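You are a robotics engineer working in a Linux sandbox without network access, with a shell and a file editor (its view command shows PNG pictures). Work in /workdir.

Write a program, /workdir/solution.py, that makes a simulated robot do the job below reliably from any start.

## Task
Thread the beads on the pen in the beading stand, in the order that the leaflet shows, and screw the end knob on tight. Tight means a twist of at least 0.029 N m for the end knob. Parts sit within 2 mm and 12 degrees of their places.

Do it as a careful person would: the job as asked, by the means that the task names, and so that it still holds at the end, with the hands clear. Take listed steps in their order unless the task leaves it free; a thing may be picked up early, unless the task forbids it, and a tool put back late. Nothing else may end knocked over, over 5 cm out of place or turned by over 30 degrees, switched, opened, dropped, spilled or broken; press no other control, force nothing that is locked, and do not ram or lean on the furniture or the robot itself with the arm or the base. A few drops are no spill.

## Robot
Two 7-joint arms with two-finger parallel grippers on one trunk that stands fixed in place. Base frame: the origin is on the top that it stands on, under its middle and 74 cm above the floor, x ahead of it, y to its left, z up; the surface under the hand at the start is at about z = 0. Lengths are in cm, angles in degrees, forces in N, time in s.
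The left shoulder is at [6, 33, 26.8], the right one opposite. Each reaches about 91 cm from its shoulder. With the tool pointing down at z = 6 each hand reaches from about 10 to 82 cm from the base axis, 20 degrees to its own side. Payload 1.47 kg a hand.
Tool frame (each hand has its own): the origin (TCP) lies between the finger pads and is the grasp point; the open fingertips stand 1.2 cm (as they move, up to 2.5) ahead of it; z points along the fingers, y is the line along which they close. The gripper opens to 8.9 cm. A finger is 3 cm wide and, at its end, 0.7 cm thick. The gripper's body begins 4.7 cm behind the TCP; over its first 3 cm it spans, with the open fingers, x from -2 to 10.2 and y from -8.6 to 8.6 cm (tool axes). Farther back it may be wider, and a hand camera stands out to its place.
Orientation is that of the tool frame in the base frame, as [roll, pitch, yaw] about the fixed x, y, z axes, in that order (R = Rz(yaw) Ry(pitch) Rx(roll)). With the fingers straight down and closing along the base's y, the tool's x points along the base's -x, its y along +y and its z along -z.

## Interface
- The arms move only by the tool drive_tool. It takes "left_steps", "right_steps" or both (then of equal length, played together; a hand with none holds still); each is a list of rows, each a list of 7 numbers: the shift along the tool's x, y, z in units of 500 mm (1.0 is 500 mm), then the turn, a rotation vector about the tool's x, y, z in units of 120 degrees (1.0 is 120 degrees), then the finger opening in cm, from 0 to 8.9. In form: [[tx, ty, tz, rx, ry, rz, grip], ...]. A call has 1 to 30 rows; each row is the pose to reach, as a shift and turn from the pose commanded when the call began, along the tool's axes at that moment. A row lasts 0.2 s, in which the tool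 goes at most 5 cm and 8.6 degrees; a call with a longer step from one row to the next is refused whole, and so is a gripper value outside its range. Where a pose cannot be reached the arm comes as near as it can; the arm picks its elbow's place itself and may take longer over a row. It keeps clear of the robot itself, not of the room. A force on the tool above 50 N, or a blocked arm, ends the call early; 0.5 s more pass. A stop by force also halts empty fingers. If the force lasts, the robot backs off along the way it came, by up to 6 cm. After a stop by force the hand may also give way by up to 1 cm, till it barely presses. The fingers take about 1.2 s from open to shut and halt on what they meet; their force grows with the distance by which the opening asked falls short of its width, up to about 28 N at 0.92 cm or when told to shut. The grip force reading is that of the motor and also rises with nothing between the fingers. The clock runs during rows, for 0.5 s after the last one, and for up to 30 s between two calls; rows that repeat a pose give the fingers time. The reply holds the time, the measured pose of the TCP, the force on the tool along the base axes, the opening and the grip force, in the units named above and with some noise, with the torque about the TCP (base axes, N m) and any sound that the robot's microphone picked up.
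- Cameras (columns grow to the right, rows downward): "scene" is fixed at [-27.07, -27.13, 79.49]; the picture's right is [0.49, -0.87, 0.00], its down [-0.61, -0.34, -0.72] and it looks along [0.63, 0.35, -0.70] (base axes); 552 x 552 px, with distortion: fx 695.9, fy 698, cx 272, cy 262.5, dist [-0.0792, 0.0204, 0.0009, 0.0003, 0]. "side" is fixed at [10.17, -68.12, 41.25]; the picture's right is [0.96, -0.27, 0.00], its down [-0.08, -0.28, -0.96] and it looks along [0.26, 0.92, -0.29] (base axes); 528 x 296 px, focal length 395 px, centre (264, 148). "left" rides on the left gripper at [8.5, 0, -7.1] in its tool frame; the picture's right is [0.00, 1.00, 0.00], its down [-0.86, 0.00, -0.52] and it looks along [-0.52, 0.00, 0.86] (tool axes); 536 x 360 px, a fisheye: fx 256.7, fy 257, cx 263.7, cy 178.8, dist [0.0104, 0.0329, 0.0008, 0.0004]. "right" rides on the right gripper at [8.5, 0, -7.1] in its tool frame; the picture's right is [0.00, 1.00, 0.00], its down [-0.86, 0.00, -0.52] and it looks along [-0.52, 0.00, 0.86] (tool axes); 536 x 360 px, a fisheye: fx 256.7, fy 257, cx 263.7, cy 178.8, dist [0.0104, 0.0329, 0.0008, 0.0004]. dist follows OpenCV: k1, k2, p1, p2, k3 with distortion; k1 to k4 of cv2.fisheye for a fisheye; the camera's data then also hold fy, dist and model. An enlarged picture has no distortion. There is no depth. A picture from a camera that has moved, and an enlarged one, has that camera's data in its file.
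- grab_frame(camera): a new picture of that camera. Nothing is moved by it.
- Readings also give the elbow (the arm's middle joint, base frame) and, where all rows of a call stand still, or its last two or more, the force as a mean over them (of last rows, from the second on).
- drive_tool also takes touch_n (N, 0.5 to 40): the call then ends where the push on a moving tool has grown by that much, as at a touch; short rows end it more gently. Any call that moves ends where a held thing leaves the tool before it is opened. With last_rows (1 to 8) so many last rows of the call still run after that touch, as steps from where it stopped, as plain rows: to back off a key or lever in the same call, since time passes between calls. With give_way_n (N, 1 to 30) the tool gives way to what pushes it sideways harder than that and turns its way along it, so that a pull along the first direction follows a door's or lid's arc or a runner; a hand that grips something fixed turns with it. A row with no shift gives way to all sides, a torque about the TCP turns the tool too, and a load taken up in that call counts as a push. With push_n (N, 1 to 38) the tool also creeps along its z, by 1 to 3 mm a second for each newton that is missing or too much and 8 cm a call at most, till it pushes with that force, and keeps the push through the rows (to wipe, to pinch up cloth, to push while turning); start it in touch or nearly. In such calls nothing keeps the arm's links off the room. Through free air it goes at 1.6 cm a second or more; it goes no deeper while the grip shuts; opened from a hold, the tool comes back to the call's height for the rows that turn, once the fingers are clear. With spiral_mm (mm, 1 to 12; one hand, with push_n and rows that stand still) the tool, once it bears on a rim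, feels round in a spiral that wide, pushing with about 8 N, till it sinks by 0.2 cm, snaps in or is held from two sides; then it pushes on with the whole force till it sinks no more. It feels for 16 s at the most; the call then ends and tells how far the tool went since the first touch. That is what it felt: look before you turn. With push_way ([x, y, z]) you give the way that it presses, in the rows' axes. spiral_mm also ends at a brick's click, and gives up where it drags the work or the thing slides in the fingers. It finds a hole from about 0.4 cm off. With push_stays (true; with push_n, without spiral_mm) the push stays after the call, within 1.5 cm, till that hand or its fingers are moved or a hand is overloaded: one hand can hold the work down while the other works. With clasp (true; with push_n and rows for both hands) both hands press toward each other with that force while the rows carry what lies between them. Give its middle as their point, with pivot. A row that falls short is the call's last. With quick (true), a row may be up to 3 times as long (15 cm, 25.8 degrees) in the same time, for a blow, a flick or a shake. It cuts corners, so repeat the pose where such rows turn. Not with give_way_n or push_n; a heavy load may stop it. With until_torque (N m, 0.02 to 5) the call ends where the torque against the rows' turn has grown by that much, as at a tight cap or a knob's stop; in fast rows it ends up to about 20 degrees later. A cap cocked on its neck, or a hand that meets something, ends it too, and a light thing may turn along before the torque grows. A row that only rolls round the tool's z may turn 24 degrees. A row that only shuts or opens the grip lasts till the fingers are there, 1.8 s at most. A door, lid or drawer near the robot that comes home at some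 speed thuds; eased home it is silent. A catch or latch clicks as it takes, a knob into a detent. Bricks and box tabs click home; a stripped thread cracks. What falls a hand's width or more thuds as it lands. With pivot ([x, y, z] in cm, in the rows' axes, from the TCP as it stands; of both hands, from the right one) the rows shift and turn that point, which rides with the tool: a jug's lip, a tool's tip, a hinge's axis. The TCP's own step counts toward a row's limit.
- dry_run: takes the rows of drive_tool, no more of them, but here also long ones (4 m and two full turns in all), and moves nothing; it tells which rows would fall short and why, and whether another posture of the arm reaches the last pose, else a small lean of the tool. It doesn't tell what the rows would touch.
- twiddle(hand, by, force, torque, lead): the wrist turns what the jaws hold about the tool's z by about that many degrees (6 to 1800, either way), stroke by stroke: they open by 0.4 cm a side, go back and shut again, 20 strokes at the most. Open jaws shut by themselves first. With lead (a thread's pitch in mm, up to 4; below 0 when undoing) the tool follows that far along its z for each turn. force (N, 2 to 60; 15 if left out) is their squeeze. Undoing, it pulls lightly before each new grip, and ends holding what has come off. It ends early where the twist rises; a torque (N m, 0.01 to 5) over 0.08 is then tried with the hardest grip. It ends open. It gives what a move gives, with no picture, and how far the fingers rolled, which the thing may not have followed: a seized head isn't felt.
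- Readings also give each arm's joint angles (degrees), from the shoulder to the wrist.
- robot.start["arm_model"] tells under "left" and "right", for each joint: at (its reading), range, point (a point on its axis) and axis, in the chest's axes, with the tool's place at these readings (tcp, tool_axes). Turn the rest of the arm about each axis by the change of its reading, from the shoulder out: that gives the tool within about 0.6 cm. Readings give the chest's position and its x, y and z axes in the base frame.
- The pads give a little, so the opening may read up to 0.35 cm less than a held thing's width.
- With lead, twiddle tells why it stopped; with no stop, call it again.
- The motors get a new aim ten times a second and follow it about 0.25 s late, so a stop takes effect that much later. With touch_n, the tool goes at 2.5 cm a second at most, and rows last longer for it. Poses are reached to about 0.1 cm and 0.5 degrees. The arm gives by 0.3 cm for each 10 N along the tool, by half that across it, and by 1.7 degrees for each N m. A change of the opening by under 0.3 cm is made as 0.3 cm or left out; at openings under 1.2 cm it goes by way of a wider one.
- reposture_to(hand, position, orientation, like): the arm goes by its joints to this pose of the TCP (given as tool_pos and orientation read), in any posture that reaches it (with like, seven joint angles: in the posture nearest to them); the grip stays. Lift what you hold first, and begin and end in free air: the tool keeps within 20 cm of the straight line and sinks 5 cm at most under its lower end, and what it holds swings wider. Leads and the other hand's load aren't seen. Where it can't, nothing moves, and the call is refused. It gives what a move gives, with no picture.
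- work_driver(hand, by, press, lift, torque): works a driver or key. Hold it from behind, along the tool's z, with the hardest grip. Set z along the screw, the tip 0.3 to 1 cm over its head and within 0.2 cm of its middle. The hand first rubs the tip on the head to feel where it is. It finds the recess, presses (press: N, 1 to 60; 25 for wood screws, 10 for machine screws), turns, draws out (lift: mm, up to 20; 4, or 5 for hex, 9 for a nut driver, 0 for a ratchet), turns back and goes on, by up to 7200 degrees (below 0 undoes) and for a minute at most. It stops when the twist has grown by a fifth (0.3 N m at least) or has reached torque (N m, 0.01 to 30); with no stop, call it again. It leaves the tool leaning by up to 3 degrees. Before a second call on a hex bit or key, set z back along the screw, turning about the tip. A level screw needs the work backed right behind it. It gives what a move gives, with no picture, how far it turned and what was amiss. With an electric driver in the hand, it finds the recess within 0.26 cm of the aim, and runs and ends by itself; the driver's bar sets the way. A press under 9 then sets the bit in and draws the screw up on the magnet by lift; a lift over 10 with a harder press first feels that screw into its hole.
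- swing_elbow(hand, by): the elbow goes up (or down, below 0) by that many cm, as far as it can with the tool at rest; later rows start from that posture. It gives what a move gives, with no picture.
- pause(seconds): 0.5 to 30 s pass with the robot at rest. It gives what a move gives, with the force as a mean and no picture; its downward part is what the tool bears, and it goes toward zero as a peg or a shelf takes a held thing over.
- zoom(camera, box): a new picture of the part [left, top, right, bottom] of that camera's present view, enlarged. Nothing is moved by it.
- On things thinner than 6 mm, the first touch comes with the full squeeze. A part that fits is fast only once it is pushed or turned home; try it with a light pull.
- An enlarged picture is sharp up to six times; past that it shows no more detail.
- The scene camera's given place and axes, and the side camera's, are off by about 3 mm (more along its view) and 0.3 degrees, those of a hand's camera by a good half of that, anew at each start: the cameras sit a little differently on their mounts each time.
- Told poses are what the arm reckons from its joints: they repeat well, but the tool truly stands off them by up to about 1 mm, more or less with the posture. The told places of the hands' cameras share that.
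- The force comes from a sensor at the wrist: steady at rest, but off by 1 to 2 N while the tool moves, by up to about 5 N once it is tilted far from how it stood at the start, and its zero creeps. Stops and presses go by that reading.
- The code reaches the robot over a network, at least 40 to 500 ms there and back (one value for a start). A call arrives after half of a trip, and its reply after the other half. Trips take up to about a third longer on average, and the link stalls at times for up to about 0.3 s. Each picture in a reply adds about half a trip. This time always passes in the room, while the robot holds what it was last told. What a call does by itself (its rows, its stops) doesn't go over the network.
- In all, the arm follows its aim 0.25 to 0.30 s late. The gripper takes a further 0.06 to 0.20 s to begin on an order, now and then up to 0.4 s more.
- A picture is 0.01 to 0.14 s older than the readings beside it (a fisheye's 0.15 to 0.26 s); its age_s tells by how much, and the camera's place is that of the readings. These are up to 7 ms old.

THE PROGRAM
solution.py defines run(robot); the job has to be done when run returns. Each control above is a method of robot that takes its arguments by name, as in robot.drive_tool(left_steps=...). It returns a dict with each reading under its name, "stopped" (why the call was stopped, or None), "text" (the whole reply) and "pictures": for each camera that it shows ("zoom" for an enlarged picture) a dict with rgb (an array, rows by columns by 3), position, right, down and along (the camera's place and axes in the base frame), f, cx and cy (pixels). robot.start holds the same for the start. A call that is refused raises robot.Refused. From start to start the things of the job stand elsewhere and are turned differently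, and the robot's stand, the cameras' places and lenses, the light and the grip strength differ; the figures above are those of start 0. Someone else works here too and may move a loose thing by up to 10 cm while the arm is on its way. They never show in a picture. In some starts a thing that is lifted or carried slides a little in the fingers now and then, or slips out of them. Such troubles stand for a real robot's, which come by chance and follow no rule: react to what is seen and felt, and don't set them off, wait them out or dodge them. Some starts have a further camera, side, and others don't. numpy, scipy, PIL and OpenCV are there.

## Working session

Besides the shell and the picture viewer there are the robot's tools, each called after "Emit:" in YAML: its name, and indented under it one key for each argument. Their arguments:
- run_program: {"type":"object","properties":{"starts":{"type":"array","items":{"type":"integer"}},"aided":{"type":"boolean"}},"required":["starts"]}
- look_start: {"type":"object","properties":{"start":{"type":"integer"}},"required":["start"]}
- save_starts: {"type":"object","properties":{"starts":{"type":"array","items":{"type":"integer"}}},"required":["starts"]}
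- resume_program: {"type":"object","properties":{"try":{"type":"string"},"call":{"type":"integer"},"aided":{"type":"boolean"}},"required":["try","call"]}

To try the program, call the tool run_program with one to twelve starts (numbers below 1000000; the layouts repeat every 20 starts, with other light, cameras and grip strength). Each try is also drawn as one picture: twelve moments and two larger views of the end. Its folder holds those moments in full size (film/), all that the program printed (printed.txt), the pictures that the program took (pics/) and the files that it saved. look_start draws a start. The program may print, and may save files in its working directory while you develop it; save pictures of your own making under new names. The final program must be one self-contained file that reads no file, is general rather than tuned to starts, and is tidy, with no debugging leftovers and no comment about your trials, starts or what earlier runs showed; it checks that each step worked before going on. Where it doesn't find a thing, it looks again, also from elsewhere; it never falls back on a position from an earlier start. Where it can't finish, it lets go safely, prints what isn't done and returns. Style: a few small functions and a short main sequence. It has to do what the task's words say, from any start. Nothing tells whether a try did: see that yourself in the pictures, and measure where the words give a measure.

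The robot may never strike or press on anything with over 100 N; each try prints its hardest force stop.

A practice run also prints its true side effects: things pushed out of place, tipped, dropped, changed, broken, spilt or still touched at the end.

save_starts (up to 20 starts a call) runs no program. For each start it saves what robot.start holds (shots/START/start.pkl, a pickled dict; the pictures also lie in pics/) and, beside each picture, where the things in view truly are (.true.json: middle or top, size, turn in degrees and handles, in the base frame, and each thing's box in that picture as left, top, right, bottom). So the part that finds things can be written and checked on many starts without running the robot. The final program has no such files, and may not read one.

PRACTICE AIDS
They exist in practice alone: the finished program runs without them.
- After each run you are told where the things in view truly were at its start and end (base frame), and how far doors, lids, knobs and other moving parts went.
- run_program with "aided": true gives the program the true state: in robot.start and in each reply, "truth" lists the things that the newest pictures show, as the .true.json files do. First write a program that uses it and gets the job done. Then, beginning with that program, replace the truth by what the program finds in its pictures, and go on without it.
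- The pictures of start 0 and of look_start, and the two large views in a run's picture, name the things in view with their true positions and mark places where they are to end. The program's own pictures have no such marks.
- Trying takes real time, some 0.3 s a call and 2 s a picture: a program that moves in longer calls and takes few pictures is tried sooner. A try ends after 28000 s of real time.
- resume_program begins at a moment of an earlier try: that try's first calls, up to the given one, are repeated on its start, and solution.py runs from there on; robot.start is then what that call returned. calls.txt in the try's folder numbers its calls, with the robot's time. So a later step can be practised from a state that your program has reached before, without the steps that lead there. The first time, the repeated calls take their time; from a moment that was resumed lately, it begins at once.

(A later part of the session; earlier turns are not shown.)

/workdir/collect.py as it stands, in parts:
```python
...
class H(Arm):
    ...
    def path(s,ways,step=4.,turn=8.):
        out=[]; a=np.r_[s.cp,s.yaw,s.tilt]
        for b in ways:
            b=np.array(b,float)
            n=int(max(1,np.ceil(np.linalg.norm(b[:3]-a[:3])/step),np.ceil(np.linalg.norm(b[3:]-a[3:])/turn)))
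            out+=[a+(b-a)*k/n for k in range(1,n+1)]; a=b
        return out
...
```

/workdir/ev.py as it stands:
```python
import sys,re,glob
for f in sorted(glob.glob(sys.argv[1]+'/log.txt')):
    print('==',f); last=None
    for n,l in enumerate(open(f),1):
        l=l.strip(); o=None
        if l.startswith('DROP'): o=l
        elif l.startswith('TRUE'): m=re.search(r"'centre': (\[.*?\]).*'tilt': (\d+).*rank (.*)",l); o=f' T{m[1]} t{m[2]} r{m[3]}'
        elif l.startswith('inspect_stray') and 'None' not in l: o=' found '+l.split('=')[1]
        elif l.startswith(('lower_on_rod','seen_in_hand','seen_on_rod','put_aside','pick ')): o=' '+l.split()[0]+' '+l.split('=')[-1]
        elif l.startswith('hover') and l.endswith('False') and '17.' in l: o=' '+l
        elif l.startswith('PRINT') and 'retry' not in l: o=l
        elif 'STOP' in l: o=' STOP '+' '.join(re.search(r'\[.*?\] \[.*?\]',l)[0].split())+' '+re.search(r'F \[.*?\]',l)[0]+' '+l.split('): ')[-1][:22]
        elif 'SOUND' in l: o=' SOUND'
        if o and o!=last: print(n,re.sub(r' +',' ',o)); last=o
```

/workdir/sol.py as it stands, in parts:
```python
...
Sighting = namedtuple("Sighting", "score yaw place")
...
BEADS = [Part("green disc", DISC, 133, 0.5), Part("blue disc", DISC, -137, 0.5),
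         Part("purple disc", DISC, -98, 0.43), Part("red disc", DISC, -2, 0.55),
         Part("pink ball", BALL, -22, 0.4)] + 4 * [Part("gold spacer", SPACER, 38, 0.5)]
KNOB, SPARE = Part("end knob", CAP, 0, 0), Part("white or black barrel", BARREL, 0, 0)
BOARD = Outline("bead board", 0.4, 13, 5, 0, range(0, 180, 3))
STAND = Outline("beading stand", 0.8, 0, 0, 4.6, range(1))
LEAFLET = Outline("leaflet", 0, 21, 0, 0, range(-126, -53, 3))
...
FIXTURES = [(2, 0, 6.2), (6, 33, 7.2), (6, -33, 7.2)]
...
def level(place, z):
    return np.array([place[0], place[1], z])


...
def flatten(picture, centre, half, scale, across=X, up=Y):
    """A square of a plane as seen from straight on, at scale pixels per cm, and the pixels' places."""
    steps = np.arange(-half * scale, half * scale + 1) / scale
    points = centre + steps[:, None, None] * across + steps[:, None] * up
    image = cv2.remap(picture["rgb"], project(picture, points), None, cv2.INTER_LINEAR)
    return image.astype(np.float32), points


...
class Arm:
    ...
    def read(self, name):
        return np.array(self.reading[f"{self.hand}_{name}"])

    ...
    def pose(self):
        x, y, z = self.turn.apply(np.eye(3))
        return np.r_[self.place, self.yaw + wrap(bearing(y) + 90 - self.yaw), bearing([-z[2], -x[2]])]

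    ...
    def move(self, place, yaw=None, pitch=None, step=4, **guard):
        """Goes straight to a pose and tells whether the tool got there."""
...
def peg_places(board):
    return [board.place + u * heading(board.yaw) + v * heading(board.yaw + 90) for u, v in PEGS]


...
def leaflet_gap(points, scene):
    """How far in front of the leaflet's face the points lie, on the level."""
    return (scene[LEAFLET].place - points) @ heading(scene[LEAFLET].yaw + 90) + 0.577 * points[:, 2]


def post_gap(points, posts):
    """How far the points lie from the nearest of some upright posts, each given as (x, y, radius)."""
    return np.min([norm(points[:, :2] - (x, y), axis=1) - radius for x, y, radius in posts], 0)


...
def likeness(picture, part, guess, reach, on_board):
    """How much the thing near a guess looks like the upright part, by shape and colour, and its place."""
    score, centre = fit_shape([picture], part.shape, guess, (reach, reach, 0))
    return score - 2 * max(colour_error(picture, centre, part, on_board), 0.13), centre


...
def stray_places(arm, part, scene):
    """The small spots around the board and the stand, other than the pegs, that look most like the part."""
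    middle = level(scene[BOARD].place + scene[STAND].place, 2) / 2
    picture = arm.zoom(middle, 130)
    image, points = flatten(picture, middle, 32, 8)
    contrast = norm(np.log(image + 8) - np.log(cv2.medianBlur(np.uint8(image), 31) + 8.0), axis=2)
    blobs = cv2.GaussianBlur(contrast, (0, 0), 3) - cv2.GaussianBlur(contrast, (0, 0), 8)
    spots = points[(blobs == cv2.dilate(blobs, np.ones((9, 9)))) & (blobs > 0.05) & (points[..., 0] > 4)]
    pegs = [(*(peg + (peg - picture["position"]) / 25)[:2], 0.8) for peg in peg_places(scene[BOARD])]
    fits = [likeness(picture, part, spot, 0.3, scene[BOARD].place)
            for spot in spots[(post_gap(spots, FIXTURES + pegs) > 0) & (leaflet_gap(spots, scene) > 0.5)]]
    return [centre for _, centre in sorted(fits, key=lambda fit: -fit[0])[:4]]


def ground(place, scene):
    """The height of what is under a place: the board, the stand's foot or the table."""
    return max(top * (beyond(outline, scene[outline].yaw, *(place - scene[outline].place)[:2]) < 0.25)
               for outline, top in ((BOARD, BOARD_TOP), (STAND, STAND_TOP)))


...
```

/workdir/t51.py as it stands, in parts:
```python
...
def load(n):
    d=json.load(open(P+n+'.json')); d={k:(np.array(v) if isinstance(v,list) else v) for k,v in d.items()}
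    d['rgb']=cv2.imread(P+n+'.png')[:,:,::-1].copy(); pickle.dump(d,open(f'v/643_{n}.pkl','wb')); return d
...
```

```bash
cd /workdir && cat > t52.py <<'E'
import pickle,numpy as np,cv2,sys
from sol import *
from multiprocessing import Pool
cv2.setNumThreads(1)
parts={p.name:p for p in BEADS+[KNOB]}
D=pickle.load(open('t51.pkl','rb'))
def one(d):
    part=parts[d['part']]; scene={BOARD:Sighting(*d['scene']['B']),STAND:Sighting(*d['scene']['S']),LEAFLET:Sighting(*d['scene']['L'])}
    picture=pickle.load(open(d['pic'],'rb'))
    middle = level(scene[BOARD].place + scene[STAND].place, 2) / 2
    image, points = flatten(picture, middle, 32, 8)
    contrast = norm(np.log(image + 8) - np.log(cv2.medianBlur(np.uint8(image), 31) + 8.0), axis=2)
    blobs = cv2.GaussianBlur(contrast, (0, 0), 3) - cv2.GaussianBlur(contrast, (0, 0), 8)
    m=(blobs == cv2.dilate(blobs, np.ones((9, 9)))) & (blobs > 0.03) & (points[..., 0] > 4)
    spots,b=points[m],blobs[m]
    k=(post_gap(spots, FIXTURES) > 0) & (leaflet_gap(spots, scene) > 0.5); spots,b=spots[k],b[k]
    F=[likeness(picture, part, spot, 0.3, scene[BOARD].place) for spot in spots]
    return dict(d,spots=spots,blob=b,like=np.array([f[0] for f in F]),centre=np.array([f[1] for f in F]),pegs=np.array(peg_places(scene[BOARD])),pos=picture['position'])
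if __name__=='__main__':
    pickle.dump(Pool(2).map(one,D),open('t52.pkl','wb'))
E
time python3 t52.py
cat > t53.py <<'E'
import pickle,numpy as np
from numpy.linalg import norm
R=pickle.load(open('t52.pkl','rb'))
def pegd(r,P,k): 
    q=r['pegs']+(r['pegs']-r['pos'])*k; return norm(P[:,None,:2]-q[:,:2],axis=2).min(1)
def ev(name,keep,score,show=False):
    ranks=[]
    for r in R:
        k=keep(r); c=r['centre'][k][np.argsort(-score(r)[k])]
        hit=[i for i,p in enumerate(c) if min(norm((p-t)[:2]) for t in r['true'])<1.1]
        ranks.append(hit[0] if hit else 99)
    ranks=np.array(ranks); print(f'{name:40}',[(ranks<n).sum() for n in (1,2,4,8,16,98)],'643:',ranks[-8:]); return ranks
if __name__=='__main__':
    b=lambda r:r['blob']>.05
    ev('now',lambda r:b(r)&(pegd(r,r['spots'],.04)>.8),lambda r:r['like'])
    for rad in (.6,.7,.8):
      for k0 in (0,.01,.02):
        ev(f'both {rad} {k0}',lambda r:b(r)&(pegd(r,r['spots'],.04)>rad)&(pegd(r,r['spots'],k0)>rad),lambda r:r['like'])
        ev(f'centre {rad} {k0}',lambda r:b(r)&(pegd(r,r['centre'],.04)>rad)&(pegd(r,r['centre'],k0)>rad),lambda r:r['like'])
    for rad in (.8,1.0):
      for w in (0,.3,.6,1,2):
        ev(f'one {rad} w{w}',lambda r:b(r)&(pegd(r,r['spots'],.02)>rad),lambda r:r['like']+w*r['blob'])
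E
python3 t53.py
```

```text
now                                      [np.int64(83), np.int64(97), np.int64(122), np.int64(133), np.int64(143), np.int64(152)] 643: [ 8 99  8  8  3 99 99 20]
both 0.6 0                               [np.int64(114), np.int64(128), np.int64(134), np.int64(142), np.int64(147), np.int64(150)] 643: [ 1 99  0  1  0 99 99 99]
centre 0.6 0                             [np.int64(115), np.int64(128), np.int64(134), np.int64(143), np.int64(150), np.int64(154)] 643: [ 3 99  0  1  0 99 99 13]
both 0.6 0.01                            [np.int64(113), np.int64(126), np.int64(132), np.int64(140), np.int64(146), np.int64(150)] 643: [ 1 99  0  1  0 99 99 99]
centre 0.6 0.01                          [np.int64(108), np.int64(121), np.int64(129), np.int64(141), np.int64(148), np.int64(154)] 643: [ 7 99  5  6  3 99 99 17]
both 0.6 0.02                            [np.int64(96), np.int64(108), np.int64(126), np.int64(137), np.int64(146), np.int64(152)] 643: [ 8 99  7  8  1 99 99 20]
centre 0.6 0.02                          [np.int64(102), np.int64(119), np.int64(129), np.int64(140), np.int64(145), np.int64(154)] 643: [ 7 99  6  6  3 99 99 19]
both 0.7 0                               [np.int64(115), np.int64(128), np.int64(135), np.int64(142), np.int64(147), np.int64(150)] 643: [ 1 99  0  1  0 99 99 99]
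centre 0.7 0                             [np.int64(117), np.int64(130), np.int64(136), np.int64(144), np.int64(149), np.int64(153)] 643: [ 1 99  0  1  0 99 99 99]
both 0.7 0.01                            [np.int64(115), np.int64(128), np.int64(135), np.int64(142), np.int64(147), np.int64(150)] 643: [ 1 99  0  1  0 99 99 99]
centre 0.7 0.01                          [np.int64(110), np.int64(124), np.int64(130), np.int64(142), np.int64(149), np.int64(154)] 643: [ 7 99  4  4  2 99 99 15]
both 0.7 0.02                            [np.int64(103), np.int64(117), np.int64(130), np.int64(138), np.int64(145), np.int64(150)] 643: [ 8 99  5  6  0 99 99 99]
centre 0.7 0.02                          [np.int64(106), np.int64(120), np.int64(129), np.int64(140), np.int64(146), np.int64(154)] 643: [ 7 99  6  6  3 99 99 19]
both 0.8 0                               [np.int64(115), np.int64(128), np.int64(135), np.int64(142), np.int64(147), np.int64(150)] 643: [ 1 99  0  1  0 99 99 99]
centre 0.8 0                             [np.int64(117), np.int64(131), np.int64(137), np.int64(144), np.int64(150), np.int64(153)] 643: [ 1 99  0  1  0 99 99 99]
both 0.8 0.01                            [np.int64(115), np.int64(128), np.int64(135), np.int64(142), np.int64(147), np.int64(150)] 643: [ 1 99  0  1  0 99 99 99]
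centre 0.8 0.01                          [np.int64(115), np.int64(127), np.int64(136), np.int64(143), np.int64(149), np.int64(154)] 643: [ 2 99  2  3  0 99 99 12]
both 0.8 0.02                            [np.int64(111), np.int64(125), np.int64(134), np.int64(140), np.int64(146), np.int64(150)] 643: [ 1 99  1  1  0 99 99 99]
centre 0.8 0.02                          [np.int64(109), np.int64(121), np.int64(130), np.int64(141), np.int64(148), np.int64(154)] 643: [ 7 99  5  6  3 99 99 18]
one 0.8 w0                               [np.int64(112), np.int64(127), np.int64(135), np.int64(142), np.int64(148), np.int64(152)] 643: [ 1 99  1  1  1 99 99 99]
one 0.8 w0.3                             [np.int64(80), np.int64(97), np.int64(123), np.int64(139), np.int64(149), np.int64(152)] 643: [ 5 99  3  5  4 99 99 99]
one 0.8 w0.6                             [np.int64(51), np.int64(72), np.int64(103), np.int64(131), np.int64(150), np.int64(152)] 643: [ 6 99  6  6  5 99 99 99]
one 0.8 w1                               [np.int64(21), np.int64(41), np.int64(77), np.int64(124), np.int64(147), np.int64(152)] 643: [ 8 99  9  7  6 99 99 99]
one 0.8 w2                               [np.int64(4), np.int64(15), np.int64(55), np.int64(96), np.int64(146), np.int64(152)] 643: [13 99 19 14  8 99 99 99]
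one 1.0 w0                               [np.int64(115), np.int64(128), np.int64(134), np.int64(142), np.int64(147), np.int64(150)] 643: [ 1 99  0  1  0 99 99 99]
one 1.0 w0.3                             [np.int64(82), np.int64(98), np.int64(125), np.int64(139), np.int64(147), np.int64(150)] 643: [ 5 99  2  5  3 99 99 99]
one 1.0 w0.6                             [np.int64(52), np.int64(74), np.int64(102), np.int64(134), np.int64(148), np.int64(150)] 643: [ 6 99  5  6  4 99 99 99]
one 1.0 w1                               [np.int64(21), np.int64(41), np.int64(76), np.int64(128), np.int64(148), np.int64(150)] 643: [ 8 99  8  7  5 99 99 99]
one 1.0 w2                               [np.int64(4), np.int64(16), np.int64(58), np.int64(101), np.int64(144), np.int64(150)] 643: [13 99 17 13  7 99 99 99]
real	0m58.644s
user	1m51.348s
sys	0m1.872s
```

```bash
cd /workdir && cat > t54.py <<'E'
from t53 import *
import collections
b=lambda r:r['blob']>.05
rk=ev('centre',lambda r:b(r)&(pegd(r,r['centre'],.04)>.8)&(pegd(r,r['centre'],0)>.8),lambda r:r['like'])
C=collections.defaultdict(list)
for r,k in zip(R,rk): C[(r['pic'].split('/z')[0][5:] if 'runs' in r['pic'] else '643',r['part'],tuple(r['true'][0]))].append(int(k))
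for k,v in C.items():
    if max(v)>3: print(k,v)
print(len(C))
E
python3 t54.py
```

```text
centre                                   [np.int64(117), np.int64(131), np.int64(137), np.int64(144), np.int64(150), np.int64(153)] 643: [ 1 99  0  1  0 99 99 99]
('029_start214', 'end knob', (39.5, 8.7, 0.6)) [1, 99, 1, 0]
('029_start216', 'end knob', (16.9, 4.7, 2.0)) [1, 99, 1, 2]
('029_start218', 'end knob', (28.4, 13.7, 0.6)) [0, 2, 25, 3]
('030_start213', 'end knob', (28.6, 8.4, 1.7)) [0, 0, 7, 0, 0, 0]
('031_start205', 'end knob', (26.0, 23.6, 0.6)) [0, 99]
('031_start209', 'pink ball', (37.2, 49.4, 1.0)) [99, 99, 99, 99, 99, 99]
('031_start210', 'pink ball', (1.7, 27.1, 0.9)) [99, 99, 99, 99, 99, 99]
('031_start210', 'end knob', (27.7, 10.1, 2.0)) [99, 5, 0, 99, 99, 1]
('031_start211', 'end knob', (31.6, -14.2, 0.6)) [8]
('031_start213', 'end knob', (18.1, -14.8, 0.6)) [99, 0]
('032_start311', 'end knob', (10.9, 20.6, 0.6)) [0, 0, 0, 8]
('032_start312', 'end knob', (13.3, 10.8, 0.6)) [99]
('033_start305', 'end knob', (9.6, 2.4, 0.6)) [0, 9, 13, 7, 4]
('033_start305', 'end knob', (9.3, 2.5, 0.7)) [6]
('033_start311', 'end knob', (12.7, 24.9, 0.7)) [0, 0, 0, 0, 0, 0, 0, 99]
('033_start314', 'end knob', (30.8, -30.3, 0.6)) [1, 4, 18, 7, 3, 2, 8]
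('038_start500', 'end knob', (-5.2, 18.4, 0.7)) [99, 99, 99, 99, 99, 99, 99, 99]
('038_start501', 'end knob', (19.8, 6.1, 1.6)) [99, 37, 0]
('038_start503', 'blue disc', (27.3, -2.3, 1.4)) [99, 0]
('038_start507', 'end knob', (37.9, 12.8, 0.6)) [13, 99]
('038_start517', 'pink ball', (23.8, -15.4, 0.9)) [99, 0, 99]
('039_start502', 'end knob', (34.5, 22.5, 0.6)) [0, 99, 0]
('643', 'end knob', (26.7, -5.9, 1.6)) [1, 99, 0, 1, 0, 99, 99, 99]
97
```

```bash
cd /workdir && python3 - <<'E'
s=open('sol.py').read()
old=s[s.index('    pegs = [(*(peg + (peg - picture["position"]) / 25)'):s.index('def ground(')]
new='''    fits = [likeness(picture, part, spot, 0.3, scene[BOARD].place)
            for spot in spots[(post_gap(spots, FIXTURES) > 0) & (leaflet_gap(spots, scene) > 0.5)]]
    feet_and_tops = [(*(peg + lean * (peg - picture["position"]))[:2], 0.8)
                     for peg in peg_places(scene[BOARD]) for lean in (0, 0.04)]
    fits.sort(key=lambda fit: -fit[0])
    return [centre for _, centre in fits if post_gap(centre[None], feet_and_tops) > 0][:4]


'''
open('sol.py','w').write(s.replace(old,new))
E
cat shim_stray.py | head -40
cat > shim_knob.py <<'E'
import sys; sys.path.insert(0,'/workdir')
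import importlib, dev, numpy as np
importlib.reload(dev)
def main(S,robot,log,st):
    arm=S['Arm'](robot,'left'); scene={}
    arm.yaw=0; arm.yaw=arm.pose[3]; arm.grip=float(arm.read('opening'))
    S['survey'](arm,scene)
    try: S['assemble'](arm,[S['KNOB']],scene); print('done')
    except S['Unfinished'] as e: print('unfinished',e)
    S['let_go'](arm); arm.move(S['level'](arm.place,32))
def run(robot): dev.run(robot,main)
E
cp shim_knob.py solution.py
```

```text
import sys; sys.path.insert(0,'/workdir')
import importlib, dev, numpy as np, json
importlib.reload(dev)
CFG=json.load(open('/workdir/cfg.json'))
def main(S,robot,log,st):
    globals().update({k:v for k,v in S.items() if not k.startswith('__') and k!='run'})
    rng=np.random.default_rng(int(abs(robot.start['left_tool_pos'][0])*100)+CFG['seed'])
    def drop(arm,part,scene):
        way=level(scene[STAND].place,24)-arm.place; a=arm.place+way*rng.uniform(0,0.55)+rng.normal(0,1.5,3)*[1,1,0]
        pitch=-rng.uniform(*CFG['pitch']); arm.move(a,pitch=pitch)
        poses=arm.line(arm.pose,arm.pose+np.r_[3*way/norm(way),0,0],0.75,6); arm.grip=part.shape.width+1.2
        arm.drive(arm.rows(poses)); arm.move(arm.place,pitch=0); robot.pause(seconds=2); st['dropped']=1; log('DROP',part.name,a,round(pitch))
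    real=S['stray_places']; lp=S['likely_places']
    def nopegs(arm,part,scene):
        P=lp(arm,part,scene); return [] if st.get('dropped') and CFG.get('nopegs') and part is not KNOB else P
    S['likely_places']=nopegs
    def cheat(arm,part,scene):
        P=real(arm,part,scene); key={'end knob':'knob','pink ball':'ball','gold spacer':'spacer'}.get(part.name,'disc')
        T=[q for q in st['truth'] if key in q['name'] and q['centre'][2]<2.42]
        for q in T: log('TRUE',q,'rank',[i for i,p in enumerate(P) if norm((p-q['centre'])[:2])<1])
        return [level(q['centre'],P[0][2] if P else 1)+[.3,-.2,0] for q in T] if CFG['cheat'] else P
    S['stray_places']=cheat
    arm,right=Arm(robot,'left'),Arm(robot,'right'); scene={}
    right.park(); arm.rise(42); survey(arm,scene); arm=choose_arm(arm,right,scene); arm.set_grip(3.2); calibrate(arm,scene)
    top=COLLAR_TOP
    for k,n in CFG['parts']:
        part=(BEADS+[KNOB])[k]; st['dropped']=0
        try:
            for i in range(n):
                hold=S['pick'](arm,part,scene); drop(arm,part,scene)
                if CFG['cheat']: S['likely_places'],keep=(lambda *a:[]),S.get('_lp',S['likely_places']); S['_lp']=keep
            for _ in range(3):
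                hold=S['pick'](arm,part,scene); tip=S['set_on_rod'](arm,part,hold,top,scene)
                if tip is not None: break
                print('retry',hold)
            if part is KNOB: print(part.name,hold.pitch,tip)
            else:
                ok=tip is not None and seen_on_rod(arm,part,level(tip,top+part.shape.height/2)); print(part.name,hold.pitch,ok); top+=ok*part.shape.height
        except Unfinished as e: print('FAIL',e); let_go(arm)
        if '_lp' in S: S['likely_places']=S['_lp']
```

Emit:
resume_program:
  try: "050_start643"
  call: 393
  aided: true

```text
start 643: the program ran to its end; ended at 924 s after 279 calls; force stops 0; side effects: none; picture: runs/051_start643/film.png
truly, at the start (base frame, cm): beadable pen middle [28.0, 17.5, 9.2], turned -90.0 degrees; disc bead middle [26.2, -7.4, 2.6], turned 99.0 degrees; spacer bead middle [19.8, 4.3, 2.5], turned 99.0 degrees; disc bead middle [22.3, -12.3, 2.6], turned 99.0 degrees; spacer bead middle [20.4, 0.2, 2.5], turned 99.0 degrees; glitter ball bead middle [25.0, 0.9, 3.1], turned 99.0 degrees; spacer bead middle [21.1, -4.0, 2.5], turned 99.0 degrees; disc bead middle [27.5, -15.7, 2.6], turned 99.0 degrees; spacer bead middle [21.7, -8.1, 2.5], turned 99.0 degrees; disc bead middle [22.9, -16.4, 2.6], turned 99.0 degrees; end knob middle [24.4, 5.0, 2.9], turned 99.0 degrees; folded purple t-shirt middle [48.0, -33.0, 3.1], turned -89.0 degrees; folded purple t-shirt middle [49.0, -32.6, 1.0], turned -91.0 degrees; beading leaflet middle [55.1, 17.2, 13.3], turned -94.0 degrees; beading stand middle [28.0, 17.5, 2.6], turned -90.0 degrees; barrel bead middle [25.6, -3.3, 2.9], turned 99.0 degrees
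truly, at the end (base frame, cm): beadable pen middle [28.0, 17.5, 9.2], turned -96.0 degrees; disc bead middle [28.0, 17.5, 9.8], turned 109.0 degrees; spacer bead middle [28.1, 17.5, 10.4], turned 137.0 degrees; disc bead middle [28.0, 17.5, 11.0], turned 122.0 degrees; spacer bead middle [28.0, 17.5, 11.6], turned 122.0 degrees; glitter ball bead middle [28.0, 17.5, 12.8], turned 122.0 degrees; spacer bead middle [28.1, 17.5, 14.0], turned 106.0 degrees; disc bead middle [28.0, 17.5, 14.6], turned 113.0 degrees; spacer bead middle [28.0, 17.5, 15.2], turned 112.0 degrees; disc bead middle [28.0, 17.5, 15.8], turned 115.0 degrees; end knob middle [28.0, 17.5, 16.9], turned 43.0 degrees; beading stand middle [28.0, 17.5, 2.6], turned -90.0 degrees; beading leaflet middle [55.1, 17.2, 13.3], turned -94.0 degrees; barrel bead middle [25.8, -3.2, 2.9], turned 99.0 degrees; bead board middle [23.9, -5.7, 1.3], turned -81.0 degrees; barrel bead middle [27.1, -11.5, 2.9], turned 99.0 degrees
done
```

```bash
cd /workdir && cp sol.py solution.py && python3 ev.py runs/051_start643; grep -n -E "stray|fit_lie|grasp|put_aside|pick|inspect " runs/051_start643/log.txt | cut -c1-200 | head -60
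```

```text
== runs/051_start643/log.txt
115  found ([26.82 -5.92 1.63] 90 150)
136  put_aside [31.61 1.67 0.64]
151  found ([31.21 2.08 0.63] 90 230)
164  pick ([-0.69 0.01 1.94] -90)
180  seen_in_hand [-0.71 -0.05 1.94]
187  STOP [28.16, 19.37, 17.98] [91.9, -89.9, -7.2] F [-0.2, 0.2, -0.1] the force on the tool 
195  lower_on_rod True
36:pick>  end knob 
51:    pic z/009_inspect ([ 26.91 -11.59   2.9 ] 45)
53:    pic z/010_inspect ([ 26.91 -11.59   2.9 ] 45)
56:  inspect  end knob [ 26.91 -11.59   2.9 ] = None
63:    pic z/011_inspect ([25.18 -3.41  2.9 ] 45)
65:    pic z/012_inspect ([25.18 -3.41  2.9 ] 45)
68:  inspect  end knob [25.18 -3.41  2.9 ] = None
75:    pic z/013_inspect ([ 27.53 -15.9    2.9 ] 45)
77:    pic z/014_inspect ([ 27.53 -15.9    2.9 ] 45)
80:  inspect  end knob [ 27.53 -15.9    2.9 ] = None
87:    pic z/015_inspect ([21.56 -8.2   2.9 ] 45)
89:    pic z/016_inspect ([21.56 -8.2   2.9 ] 45)
92:  inspect  end knob [21.56 -8.2   2.9 ] = None
100:    pic z/018_stray_places ([26.    6.17  1.  ] 130)
101:  stray_places  end knob  = ([26.83 -5.28  1.  ] [26.85 20.22  1.  ] [44.56 -2.63  1.  ] [ 21.55 -18.32   1.  ])
107:    pic z/019_inspect_stray ([26.83 -5.28  1.  ] 45)
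109:    pic z/020_inspect_stray ([26.83 -5.28  1.  ] 45)
113:  fit_lie ( ) CAP [26.72 -5.89  1.71] 1.000 0.400 = (0.319 [26.82 -5.92  1.63] 90 150)
115:  inspect_stray  end knob [26.83 -5.28  1.  ]  = ([26.82 -5.92  1.63] 90 150)
125:  grasp  [26.59 -6.69  3.54] = True
136:  put_aside   2.640 = [31.61  1.67  0.64]
143:    pic z/021_inspect_stray ([31.61  1.67  0.64] 45)
145:    pic z/022_inspect_stray ([31.61  1.67  0.64] 45)
149:  fit_lie ( ) CAP [31.45  1.91  1.51] 0.000 0.400 = (0.451 [31.21  2.08  0.63] 90 230)
151:  inspect_stray  end knob [31.61  1.67  0.64]  = ([31.21  2.08  0.63] 90 230)
161:  grasp  [30.76  1.54  2.54] = True
164:  pick  end knob  = ([-0.69  0.01  1.94] -90)
```

```bash
cd /workdir && cp sol.py sol_v12.py && cmp sol.py solution.py
```

```text
(no output)
```

Emit:
run_program:
  starts: [650,651,652,653,654,655,656,657,658,659]

```text
start 650: the program ran to its end; ended at 655 s after 512 calls; force stops 0; side effects: none; picture: runs/052_start650/film.png
truly, at the start (base frame, cm): beadable pen middle [28.0, 12.5, 9.2], turned -90.0 degrees; disc bead middle [27.7, -8.4, 2.6], turned 122.0 degrees; spacer bead middle [17.1, -0.2, 2.5], turned 122.0 degrees; disc bead middle [26.1, -14.4, 2.6], turned 122.0 degrees; spacer bead middle [19.4, -3.7, 2.5], turned 122.0 degrees; glitter ball bead middle [23.2, -1.3, 3.1], turned 122.0 degrees; spacer bead middle [21.6, -7.3, 2.5], turned 122.0 degrees; disc bead middle [32.2, -15.5, 2.6], turned 122.0 degrees; spacer bead middle [23.8, -10.8, 2.5], turned 122.0 degrees; disc bead middle [28.3, -17.9, 2.6], turned 122.0 degrees; end knob middle [21.0, 2.3, 2.9], turned 122.0 degrees; beading leaflet middle [54.0, 15.9, 13.3], turned -75.0 degrees; folded purple t-shirt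 middle [48.0, -37.9, 3.1], turned -89.0 degrees; folded purple t-shirt middle [49.0, -37.5, 1.0], turned -91.0 degrees; barrel bead middle [30.0, -11.9, 2.9], turned 122.0 degrees; barrel bead middle [25.5, -4.8, 2.9], turned 122.0 degrees
truly, at the end (base frame, cm): beadable pen middle [28.0, 12.5, 9.2], turned -96.0 degrees; disc bead middle [28.0, 12.6, 9.8], turned 141.0 degrees; spacer bead middle [28.0, 12.5, 10.4], turned 85.0 degrees; disc bead middle [28.0, 12.5, 11.0], turned 152.0 degrees; spacer bead middle [28.0, 12.5, 11.6], turned 126.0 degrees; glitter ball bead middle [28.0, 12.5, 12.8], turned 171.0 degrees; spacer bead middle [28.0, 12.5, 14.0], turned 170.0 degrees; disc bead middle [28.0, 12.5, 14.6], turned 136.0 degrees; spacer bead middle [27.9, 12.5, 15.2], turned 141.0 degrees; disc bead middle [28.0, 12.5, 15.8], turned 142.0 degrees; end knob middle [28.0, 12.5, 16.9], turned 109.0 degrees; beading stand middle [28.0, 12.5, 2.6], turned -90.0 degrees; barrel bead middle [25.4, -4.9, 2.9], turned 122.0 degrees; beading leaflet middle [54.0, 15.9, 13.3], turned -75.0 degrees; bead board middle [24.5, -7.9, 1.3], turned -58.0 degrees; barrel bead middle [29.9, -12.0, 2.9], turned 122.0 degrees
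The beads are threaded and the end knob is tight.

start 651: the program ran to its end; ended at 683 s after 531 calls; force stops 0; side effects: none; picture: runs/052_start651/film.png
truly, at the start (base frame, cm): beadable pen middle [28.0, 17.5, 9.2], turned -90.0 degrees; disc bead middle [25.3, -8.1, 2.6], turned 92.0 degrees; spacer bead middle [20.3, 4.3, 2.5], turned 92.0 degrees; disc bead middle [20.8, -12.5, 2.6], turned 92.0 degrees; spacer bead middle [20.4, 0.1, 2.5], turned 92.0 degrees; glitter ball bead middle [25.0, 0.3, 3.1], turned 92.0 degrees; spacer bead middle [20.6, -4.1, 2.5], turned 92.0 degrees; disc bead middle [25.6, -16.5, 2.6], turned 92.0 degrees; spacer bead middle [20.7, -8.3, 2.5], turned 92.0 degrees; disc bead middle [21.0, -16.7, 2.6], turned 92.0 degrees; end knob middle [24.9, 4.5, 2.9], turned 92.0 degrees; folded purple t-shirt middle [48.0, -32.9, 3.1], turned -89.0 degrees; beading leaflet middle [54.0, 14.4, 13.3], turned -70.0 degrees; folded purple t-shirt middle [49.0, -32.5, 1.0], turned -91.0 degrees; barrel bead middle [25.2, -3.9, 2.9], turned 92.0 degrees; beading stand middle [28.0, 17.5, 2.6], turned -90.0 degrees
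truly, at the end (base frame, cm): beadable pen middle [28.0, 17.5, 9.2], turned -96.0 degrees; disc bead middle [28.0, 17.5, 9.8], turned 121.0 degrees; spacer bead middle [28.0, 17.5, 10.4], turned 102.0 degrees; disc bead middle [28.0, 17.5, 11.0], turned 100.0 degrees; spacer bead middle [28.1, 17.5, 11.6], turned 128.0 degrees; glitter ball bead middle [28.0, 17.5, 12.8], turned 116.0 degrees; spacer bead middle [28.0, 17.5, 14.0], turned 122.0 degrees; disc bead middle [28.0, 17.5, 14.6], turned 109.0 degrees; spacer bead middle [28.0, 17.5, 15.2], turned 100.0 degrees; disc bead middle [28.0, 17.5, 15.8], turned 114.0 degrees; end knob middle [28.0, 17.5, 16.9], turned 72.0 degrees; beading stand middle [28.0, 17.5, 2.6], turned -90.0 degrees; beading leaflet middle [54.0, 14.4, 13.3], turned -70.0 degrees; barrel bead middle [25.2, -3.9, 2.9], turned 92.0 degrees; bead board middle [23.0, -6.1, 1.3], turned -88.0 degrees; barrel bead middle [25.5, -12.3, 2.9], turned 92.0 degrees
The beads are threaded and the end knob is tight.

start 652: the program ran to its end; ended at 708 s after 512 calls; force stops 0; side effects: none; picture: runs/052_start652/film.png
truly, at the start (base frame, cm): beadable pen middle [23.0, 7.5, 9.2], turned -90.0 degrees; disc bead middle [25.2, -17.8, 2.6], turned 80.0 degrees; spacer bead middle [22.9, -4.5, 2.5], turned 80.0 degrees; disc bead middle [19.9, -21.1, 2.6], turned 80.0 degrees; spacer bead middle [22.1, -8.7, 2.5], turned 80.0 degrees; glitter ball bead middle [26.7, -9.5, 3.1], turned 80.0 degrees; spacer bead middle [21.4, -12.8, 2.5], turned 80.0 degrees; disc bead middle [23.6, -26.0, 2.6], turned 80.0 degrees; spacer bead middle [20.6, -16.9, 2.5], turned 80.0 degrees; disc bead middle [19.1, -25.2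, 2.6], turned 80.0 degrees; end knob middle [27.4, -5.4, 2.9], turned 80.0 degrees; beading leaflet middle [47.4, -6.3, 13.3], turned -95.0 degrees; folded purple t-shirt middle [43.0, -43.0, 3.1], turned -89.0 degrees; barrel bead middle [25.9, -13.6, 2.9], turned 80.0 degrees; folded purple t-shirt middle [44.0, -42.5, 1.0], turned -91.0 degrees; beading stand middle [23.0, 7.5, 2.6], turned -90.0 degrees
truly, at the end (base frame, cm): beadable pen middle [23.0, 7.5, 9.2], turned -96.0 degrees; disc bead middle [23.0, 7.5, 9.8], turned 105.0 degrees; spacer bead middle [23.0, 7.5, 10.4], turned 105.0 degrees; disc bead middle [23.0, 7.5, 11.0], turned 106.0 degrees; spacer bead middle [23.0, 7.6, 11.6], turned 147.0 degrees; glitter ball bead middle [23.0, 7.6, 12.8], turned 94.0 degrees; spacer bead middle [23.0, 7.6, 14.0], turned 100.0 degrees; disc bead middle [23.0, 7.6, 14.6], turned 126.0 degrees; spacer bead middle [23.0, 7.5, 15.2], turned 98.0 degrees; disc bead middle [23.0, 7.5, 15.8], turned 15.0 degrees; end knob middle [23.0, 7.5, 16.9], turned 22.0 degrees; beading stand middle [23.0, 7.5, 2.6], turned -90.0 degrees; barrel bead middle [26.0, -13.5, 2.9], turned 80.0 degrees; beading leaflet middle [47.4, -6.3, 13.3], turned -95.0 degrees; bead board middle [23.4, -15.2, 1.3], turned -100.0 degrees; barrel bead middle [24.5, -21.8, 2.9], turned 80.0 degrees
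The beads are threaded and the end knob is tight.

start 653: the program ran to its end; ended at 712 s after 515 calls; force stops 0; side effects: none; picture: runs/052_start653/film.png
truly, at the start (base frame, cm): beadable pen middle [23.0, 17.5, 9.2], turned -90.0 degrees; disc bead middle [29.7, -5.4, 2.6], turned 89.0 degrees; spacer bead middle [25.4, 7.3, 2.5], turned 89.0 degrees; disc bead middle [25.1, -9.5, 2.6], turned 89.0 degrees; spacer bead middle [25.3, 3.1, 2.5], turned 89.0 degrees; glitter ball bead middle [29.9, 3.0, 3.1], turned 89.0 degrees; spacer bead middle [25.2, -1.1, 2.5], turned 89.0 degrees; disc bead middle [29.6, -13.8, 2.6], turned 89.0 degrees; spacer bead middle [25.1, -5.3, 2.5], turned 89.0 degrees; disc bead middle [25.0, -13.7, 2.6], turned 89.0 degrees; end knob middle [30.0, 7.2, 2.9], turned 89.0 degrees; beading leaflet middle [49.1, 13.5, 13.3], turned -89.0 degrees; barrel bead middle [29.8, -1.2, 2.9], turned 89.0 degrees; beading stand middle [23.0, 17.5, 2.6], turned -90.0 degrees; barrel bead middle [29.7, -9.6, 2.9], turned 89.0 degrees; bead board middle [27.5, -3.2, 1.3], turned -91.0 degrees
truly, at the end (base frame, cm): beadable pen middle [23.0, 17.5, 9.2], turned -96.0 degrees; disc bead middle [23.1, 17.5, 9.8], turned 112.0 degrees; spacer bead middle [23.1, 17.5, 10.4], turned 108.0 degrees; disc bead middle [23.0, 17.5, 11.0], turned 117.0 degrees; spacer bead middle [23.0, 17.5, 11.6], turned -22.0 degrees; glitter ball bead middle [23.0, 17.5, 12.8], turned 95.0 degrees; spacer bead middle [23.0, 17.5, 14.0], turned 110.0 degrees; disc bead middle [23.0, 17.5, 14.6], turned 114.0 degrees; spacer bead middle [23.1, 17.5, 15.2], turned 103.0 degrees; disc bead middle [23.0, 17.5, 15.8], turned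 108.0 degrees; end knob middle [23.0, 17.5, 16.9], turned 23.0 degrees; beading stand middle [23.0, 17.5, 2.6], turned -90.0 degrees; beading leaflet middle [49.1, 13.5, 13.3], turned -89.0 degrees; barrel bead middle [29.8, -1.2, 2.9], turned 89.0 degrees; bead board middle [27.5, -3.3, 1.3], turned -91.0 degrees; barrel bead middle [29.7, -9.6, 2.9], turned 89.0 degrees
The beads are threaded and the end knob is tight.

start 654: the program ran to its end; ended at 707 s after 520 calls; force stops 0; side effects: none; picture: runs/052_start654/film.png
truly, at the start (base frame, cm): beadable pen middle [23.0, 7.5, 9.2], turned -90.0 degrees; disc bead middle [28.8, -16.2, 2.6], turned 69.0 degrees; spacer bead middle [29.0, -2.8, 2.5], turned 69.0 degrees; disc bead middle [23.1, -18.5, 2.6], turned 69.0 degrees; spacer bead middle [27.5, -6.7, 2.5], turned 69.0 degrees; glitter ball bead middle [31.8, -8.3, 3.1], turned 69.0 degrees; spacer bead middle [26.0, -10.6, 2.5], turned 69.0 degrees; disc bead middle [25.9, -24.0, 2.6], turned 69.0 degrees; spacer bead middle [24.5, -14.6, 2.5], turned 69.0 degrees; disc bead middle [21.6, -22.4, 2.6], turned 69.0 degrees; end knob middle [33.3, -4.4, 2.9], turned 69.0 degrees; folded purple t-shirt middle [43.0, -43.0, 3.1], turned -89.0 degrees; beading leaflet middle [52.1, -0.2, 13.3], turned -79.0 degrees; barrel bead middle [30.3, -12.2, 2.9], turned 69.0 degrees; folded purple t-shirt middle [44.0, -42.6, 1.0], turned -91.0 degrees; bead board middle [27.4, -13.4, 1.3], turned -111.0 degrees
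truly, at the end (base frame, cm): beadable pen middle [23.0, 7.5, 9.2], turned -96.0 degrees; disc bead middle [23.0, 7.5, 9.8], turned 71.0 degrees; spacer bead middle [23.1, 7.5, 10.4], turned 40.0 degrees; disc bead middle [23.1, 7.5, 11.0], turned 85.0 degrees; spacer bead middle [23.0, 7.5, 11.6], turned 65.0 degrees; glitter ball bead middle [23.1, 7.5, 12.8], turned 60.0 degrees; spacer bead middle [23.1, 7.5, 14.0], turned 70.0 degrees; disc bead middle [23.1, 7.5, 14.6], turned 70.0 degrees; spacer bead middle [23.0, 7.5, 15.2], turned 75.0 degrees; disc bead middle [23.1, 7.5, 15.8], turned 89.0 degrees; end knob middle [23.0, 7.5, 16.9], turned 4.0 degrees; beading stand middle [23.0, 7.5, 2.6], turned -90.0 degrees; barrel bead middle [30.5, -12.2, 2.9], turned 69.0 degrees; beading leaflet middle [52.1, -0.2, 13.3], turned -79.0 degrees; bead board middle [27.6, -13.3, 1.3], turned -111.0 degrees; barrel bead middle [27.5, -20.0, 2.9], turned 69.0 degrees
The beads are threaded and the end knob is tight.

start 655: the program ran to its end; ended at 806 s after 520 calls; force stops 0; side effects: none; picture: runs/052_start655/film.png
truly, at the start (base frame, cm): beadable pen middle [28.0, 12.5, 9.2], turned -90.0 degrees; disc bead middle [24.7, -14.3, 2.6], turned 61.0 degrees; spacer bead middle [26.8, -1.1, 2.5], turned 61.0 degrees; disc bead middle [18.6, -15.7, 2.6], turned 61.0 degrees; spacer bead middle [24.8, -4.8, 2.5], turned 61.0 degrees; glitter ball bead middle [28.8, -7.0, 3.1], turned 61.0 degrees; spacer bead middle [22.7, -8.4, 2.5], turned 61.0 degrees; disc bead middle [20.5, -21.7, 2.6], turned 61.0 degrees; spacer bead middle [20.7, -12.1, 2.5], turned 61.0 degrees; disc bead middle [16.5, -19.4, 2.6], turned 61.0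 degrees; end knob middle [30.9, -3.4, 2.9], turned 61.0 degrees; beading leaflet middle [56.1, 13.2, 13.3], turned -78.0 degrees; folded purple t-shirt middle [48.0, -37.9, 3.1], turned -89.0 degrees; folded purple t-shirt middle [49.0, -37.5, 1.0], turned -91.0 degrees; beading stand middle [28.0, 12.5, 2.6], turned -90.0 degrees; barrel bead middle [26.7, -10.7, 2.9], turned 61.0 degrees
truly, at the end (base frame, cm): beadable pen middle [28.0, 12.5, 9.2], turned -96.0 degrees; disc bead middle [28.0, 12.5, 9.8], turned 72.0 degrees; spacer bead middle [28.0, 12.5, 10.4], turned 62.0 degrees; disc bead middle [28.0, 12.5, 11.0], turned 88.0 degrees; spacer bead middle [28.0, 12.5, 11.6], turned 63.0 degrees; glitter ball bead middle [28.0, 12.5, 12.8], turned 64.0 degrees; spacer bead middle [28.0, 12.5, 14.0], turned 71.0 degrees; disc bead middle [28.0, 12.5, 14.6], turned 114.0 degrees; spacer bead middle [28.0, 12.5, 15.2], turned 80.0 degrees; disc bead middle [28.0, 12.5, 15.8], turned -23.0 degrees; end knob middle [28.0, 12.5, 16.9], turned 7.0 degrees; beading stand middle [28.0, 12.5, 2.6], turned -90.0 degrees; beading leaflet middle [56.1, 13.2, 13.3], turned -78.0 degrees; barrel bead middle [26.7, -10.7, 2.9], turned 61.0 degrees; bead board middle [23.7, -11.4, 1.3], turned -119.0 degrees; barrel bead middle [22.6, -18.0, 2.9], turned 61.0 degrees
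The beads are threaded and the end knob is tight.

start 656: the program ran to its end; ended at 772 s after 512 calls; force stops 0; side effects: none; picture: runs/052_start656/film.png
truly, at the start (base frame, cm): beadable pen middle [18.0, 7.5, 9.2], turned -90.0 degrees; disc bead middle [24.8, -14.2, 2.6], turned 92.0 degrees; spacer bead middle [19.8, -1.8, 2.5], turned 92.0 degrees; disc bead middle [20.4, -18.6, 2.6], turned 92.0 degrees; spacer bead middle [19.9, -6.0, 2.5], turned 92.0 degrees; glitter ball bead middle [24.5, -5.8, 3.1], turned 92.0 degrees; spacer bead middle [20.1, -10.2, 2.5], turned 92.0 degrees; disc bead middle [25.1, -22.6, 2.6], turned 92.0 degrees; spacer bead middle [20.2, -14.4, 2.5], turned 92.0 degrees; disc bead middle [20.5, -22.8, 2.6], turned 92.0 degrees; end knob middle [24.4, -1.6, 2.9], turned 92.0 degrees; beading leaflet middle [44.3, -6.6, 13.3], turned -78.0 degrees; folded purple t-shirt middle [38.0, -43.0, 3.1], turned -89.0 degrees; folded purple t-shirt middle [39.0, -42.5, 1.0], turned -91.0 degrees; barrel bead middle [24.7, -10.0, 2.9], turned 92.0 degrees; barrel bead middle [25.0, -18.4, 2.9], turned 92.0 degrees
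truly, at the end (base frame, cm): beadable pen middle [18.0, 7.5, 9.2], turned -96.0 degrees; disc bead middle [18.0, 7.5, 9.8], turned 123.0 degrees; spacer bead middle [18.0, 7.5, 10.4], turned 147.0 degrees; disc bead middle [18.1, 7.5, 11.0], turned 133.0 degrees; spacer bead middle [18.0, 7.5, 11.6], turned 139.0 degrees; glitter ball bead middle [18.0, 7.5, 12.8], turned 134.0 degrees; spacer bead middle [18.0, 7.5, 14.0], turned 118.0 degrees; disc bead middle [18.0, 7.5, 14.6], turned 117.0 degrees; spacer bead middle [18.0, 7.5, 15.2], turned 116.0 degrees; disc bead middle [18.0, 7.5, 15.8], turned 71.0 degrees; end knob middle [18.0, 7.5, 16.9], turned 76.0 degrees; beading stand middle [18.0, 7.5, 2.6], turned -90.0 degrees; barrel bead middle [24.7, -10.0, 2.9], turned 92.0 degrees; bead board middle [22.5, -12.2, 1.3], turned -88.0 degrees; beading leaflet middle [44.3, -6.6, 13.3], turned -78.0 degrees; barrel bead middle [25.0, -18.4, 2.9], turned 92.0 degrees
The beads are threaded and the end knob is tight.

start 657: the program ran to its end; ended at 725 s after 516 calls; force stops 0; side effects: none; picture: runs/052_start657/film.png
truly, at the start (base frame, cm): beadable pen middle [13.0, 17.5, 9.2], turned -90.0 degrees; disc bead middle [19.7, -7.7, 2.6], turned 75.0 degrees; spacer bead middle [18.6, 5.7, 2.5], turned 75.0 degrees; disc bead middle [14.2, -10.5, 2.6], turned 75.0 degrees; spacer bead middle [17.5, 1.6, 2.5], turned 75.0 degrees; glitter ball bead middle [21.9, 0.4, 3.1], turned 75.0 degrees; spacer bead middle [16.4, -2.4, 2.5], turned 75.0 degrees; disc bead middle [17.6, -15.8, 2.6], turned 75.0 degrees; spacer bead middle [15.3, -6.5, 2.5], turned 75.0 degrees; disc bead middle [13.1, -14.6, 2.6], turned 75.0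 degrees; end knob middle [23.0, 4.5, 2.9], turned 75.0 degrees; beading leaflet middle [42.1, 19.3, 13.3], turned -87.0 degrees; folded purple t-shirt middle [33.0, -33.0, 3.1], turned -89.0 degrees; folded purple t-shirt middle [34.0, -32.6, 1.0], turned -91.0 degrees
truly, at the end (base frame, cm): beadable pen middle [13.0, 17.5, 9.2], turned -97.0 degrees; disc bead middle [13.0, 17.4, 9.8], turned 90.0 degrees; spacer bead middle [13.0, 17.5, 10.4], turned 34.0 degrees; disc bead middle [13.0, 17.5, 11.0], turned 71.0 degrees; spacer bead middle [13.0, 17.5, 11.6], turned -1.0 degrees; glitter ball bead middle [13.0, 17.5, 12.8], turned 70.0 degrees; spacer bead middle [13.0, 17.4, 14.0], turned 16.0 degrees; disc bead middle [13.0, 17.5, 14.6], turned 80.0 degrees; spacer bead middle [13.0, 17.4, 15.2], turned 41.0 degrees; disc bead middle [13.0, 17.4, 15.8], turned 69.0 degrees; end knob middle [13.0, 17.5, 16.9], turned -13.0 degrees; beading stand middle [13.0, 17.5, 2.6], turned -90.0 degrees; barrel bead middle [20.9, -3.6, 2.9], turned 75.0 degrees; beading leaflet middle [42.1, 19.3, 13.3], turned -87.0 degrees; bead board middle [18.1, -5.0, 1.3], turned -105.0 degrees; barrel bead middle [18.7, -11.7, 2.9], turned 75.0 degrees
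The beads are threaded and the end knob is tight.

start 658: the program ran to its end; ended at 691 s after 532 calls; force stops 0; side effects: none; picture: runs/052_start658/film.png
truly, at the start (base frame, cm): beadable pen middle [28.0, 22.5, 9.2], turned -90.0 degrees; disc bead middle [32.4, -0.6, 2.6], turned 70.0 degrees; spacer bead middle [32.4, 12.8, 2.5], turned 70.0 degrees; disc bead middle [26.6, -3.0, 2.6], turned 70.0 degrees; spacer bead middle [31.0, 8.8, 2.5], turned 70.0 degrees; glitter ball bead middle [35.3, 7.2, 3.1], turned 70.0 degrees; spacer bead middle [29.5, 4.9, 2.5], turned 70.0 degrees; disc bead middle [29.5, -8.5, 2.6], turned 70.0 degrees; spacer bead middle [28.1, 0.9, 2.5], turned 70.0 degrees; disc bead middle [25.2, -7.0, 2.6], turned 70.0 degrees; end knob middle [36.7, 11.2, 2.9], turned 70.0 degrees; beading leaflet middle [56.0, 22.4, 13.3], turned -85.0 degrees; folded purple t-shirt middle [48.0, -27.9, 3.1], turned -89.0 degrees; folded purple t-shirt middle [49.0, -27.5, 1.0], turned -91.0 degrees; barrel bead middle [33.8, 3.3, 2.9], turned 70.0 degrees; barrel bead middle [31.0, -4.6, 2.9], turned 70.0 degrees
truly, at the end (base frame, cm): beadable pen middle [28.0, 22.5, 9.2], turned -97.0 degrees; disc bead middle [28.0, 22.5, 9.8], turned 88.0 degrees; spacer bead middle [28.0, 22.6, 10.4], turned 79.0 degrees; disc bead middle [28.1, 22.5, 11.0], turned 94.0 degrees; spacer bead middle [28.0, 22.5, 11.6], turned 78.0 degrees; glitter ball bead middle [28.0, 22.5, 12.8], turned 78.0 degrees; spacer bead middle [28.0, 22.5, 14.0], turned 89.0 degrees; disc bead middle [28.0, 22.5, 14.6], turned 87.0 degrees; spacer bead middle [28.0, 22.5, 15.2], turned 73.0 degrees; disc bead middle [28.0, 22.6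, 15.8], turned 90.0 degrees; end knob middle [28.0, 22.5, 16.9], turned 35.0 degrees; beading stand middle [28.0, 22.5, 2.6], turned -90.0 degrees; barrel bead middle [34.0, 3.5, 2.9], turned 70.0 degrees; beading leaflet middle [56.0, 22.4, 13.3], turned -85.0 degrees; bead board middle [31.2, 2.3, 1.3], turned -110.0 degrees; barrel bead middle [31.2, -4.4, 2.9], turned 70.0 degrees
The beads are threaded and the end knob is tight.

start 659: the program ran to its end; ended at 798 s after 532 calls; force stops 0; side effects: none; picture: runs/052_start659/film.png
truly, at the start (base frame, cm): beadable pen middle [18.0, 12.5, 9.2], turned -90.0 degrees; disc bead middle [24.6, -13.3, 2.6], turned 84.0 degrees; spacer bead middle [21.3, -0.3, 2.5], turned 84.0 degrees; disc bead middle [19.6, -17.0, 2.6], turned 84.0 degrees; spacer bead middle [20.9, -4.4, 2.5], turned 84.0 degrees; glitter ball bead middle [25.5, -4.9, 3.1], turned 84.0 degrees; spacer bead middle [20.5, -8.6, 2.5], turned 84.0 degrees; disc bead middle [23.7, -21.6, 2.6], turned 84.0 degrees; spacer bead middle [20.0, -12.8, 2.5], turned 84.0 degrees; disc bead middle [19.2, -21.2, 2.6], turned 84.0 degrees; end knob middle [25.9, -0.8, 2.9], turned 84.0 degrees; beading leaflet middle [46.0, 2.8, 13.3], turned -106.0 degrees; folded purple t-shirt middle [38.0, -38.0, 3.1], turned -89.0 degrees; folded purple t-shirt middle [39.0, -37.5, 1.0], turned -91.0 degrees; barrel bead middle [25.0, -9.1, 2.9], turned 84.0 degrees; barrel bead middle [24.2, -17.5, 2.9], turned 84.0 degrees
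truly, at the end (base frame, cm): beadable pen middle [18.0, 12.5, 9.2], turned -97.0 degrees; disc bead middle [18.0, 12.5, 9.8], turned 97.0 degrees; spacer bead middle [18.0, 12.5, 10.4], turned 90.0 degrees; disc bead middle [18.0, 12.5, 11.0], turned 89.0 degrees; spacer bead middle [18.0, 12.5, 11.6], turned 100.0 degrees; glitter ball bead middle [18.0, 12.5, 12.8], turned 85.0 degrees; spacer bead middle [18.0, 12.5, 14.0], turned 85.0 degrees; disc bead middle [18.0, 12.5, 14.6], turned -174.0 degrees; spacer bead middle [18.0, 12.5, 15.2], turned 92.0 degrees; disc bead middle [18.0, 12.5, 15.8], turned -5.0 degrees; end knob middle [18.0, 12.5, 16.9], turned 30.0 degrees; beading stand middle [18.0, 12.5, 2.6], turned -90.0 degrees; barrel bead middle [25.1, -9.0, 2.9], turned 84.0 degrees; beading leaflet middle [46.0, 2.8, 13.3], turned -106.0 degrees; bead board middle [22.6, -10.9, 1.3], turned -96.0 degrees; barrel bead middle [24.2, -17.4, 2.9], turned 84.0 degrees
The beads are threaded and the end knob is tight.
```

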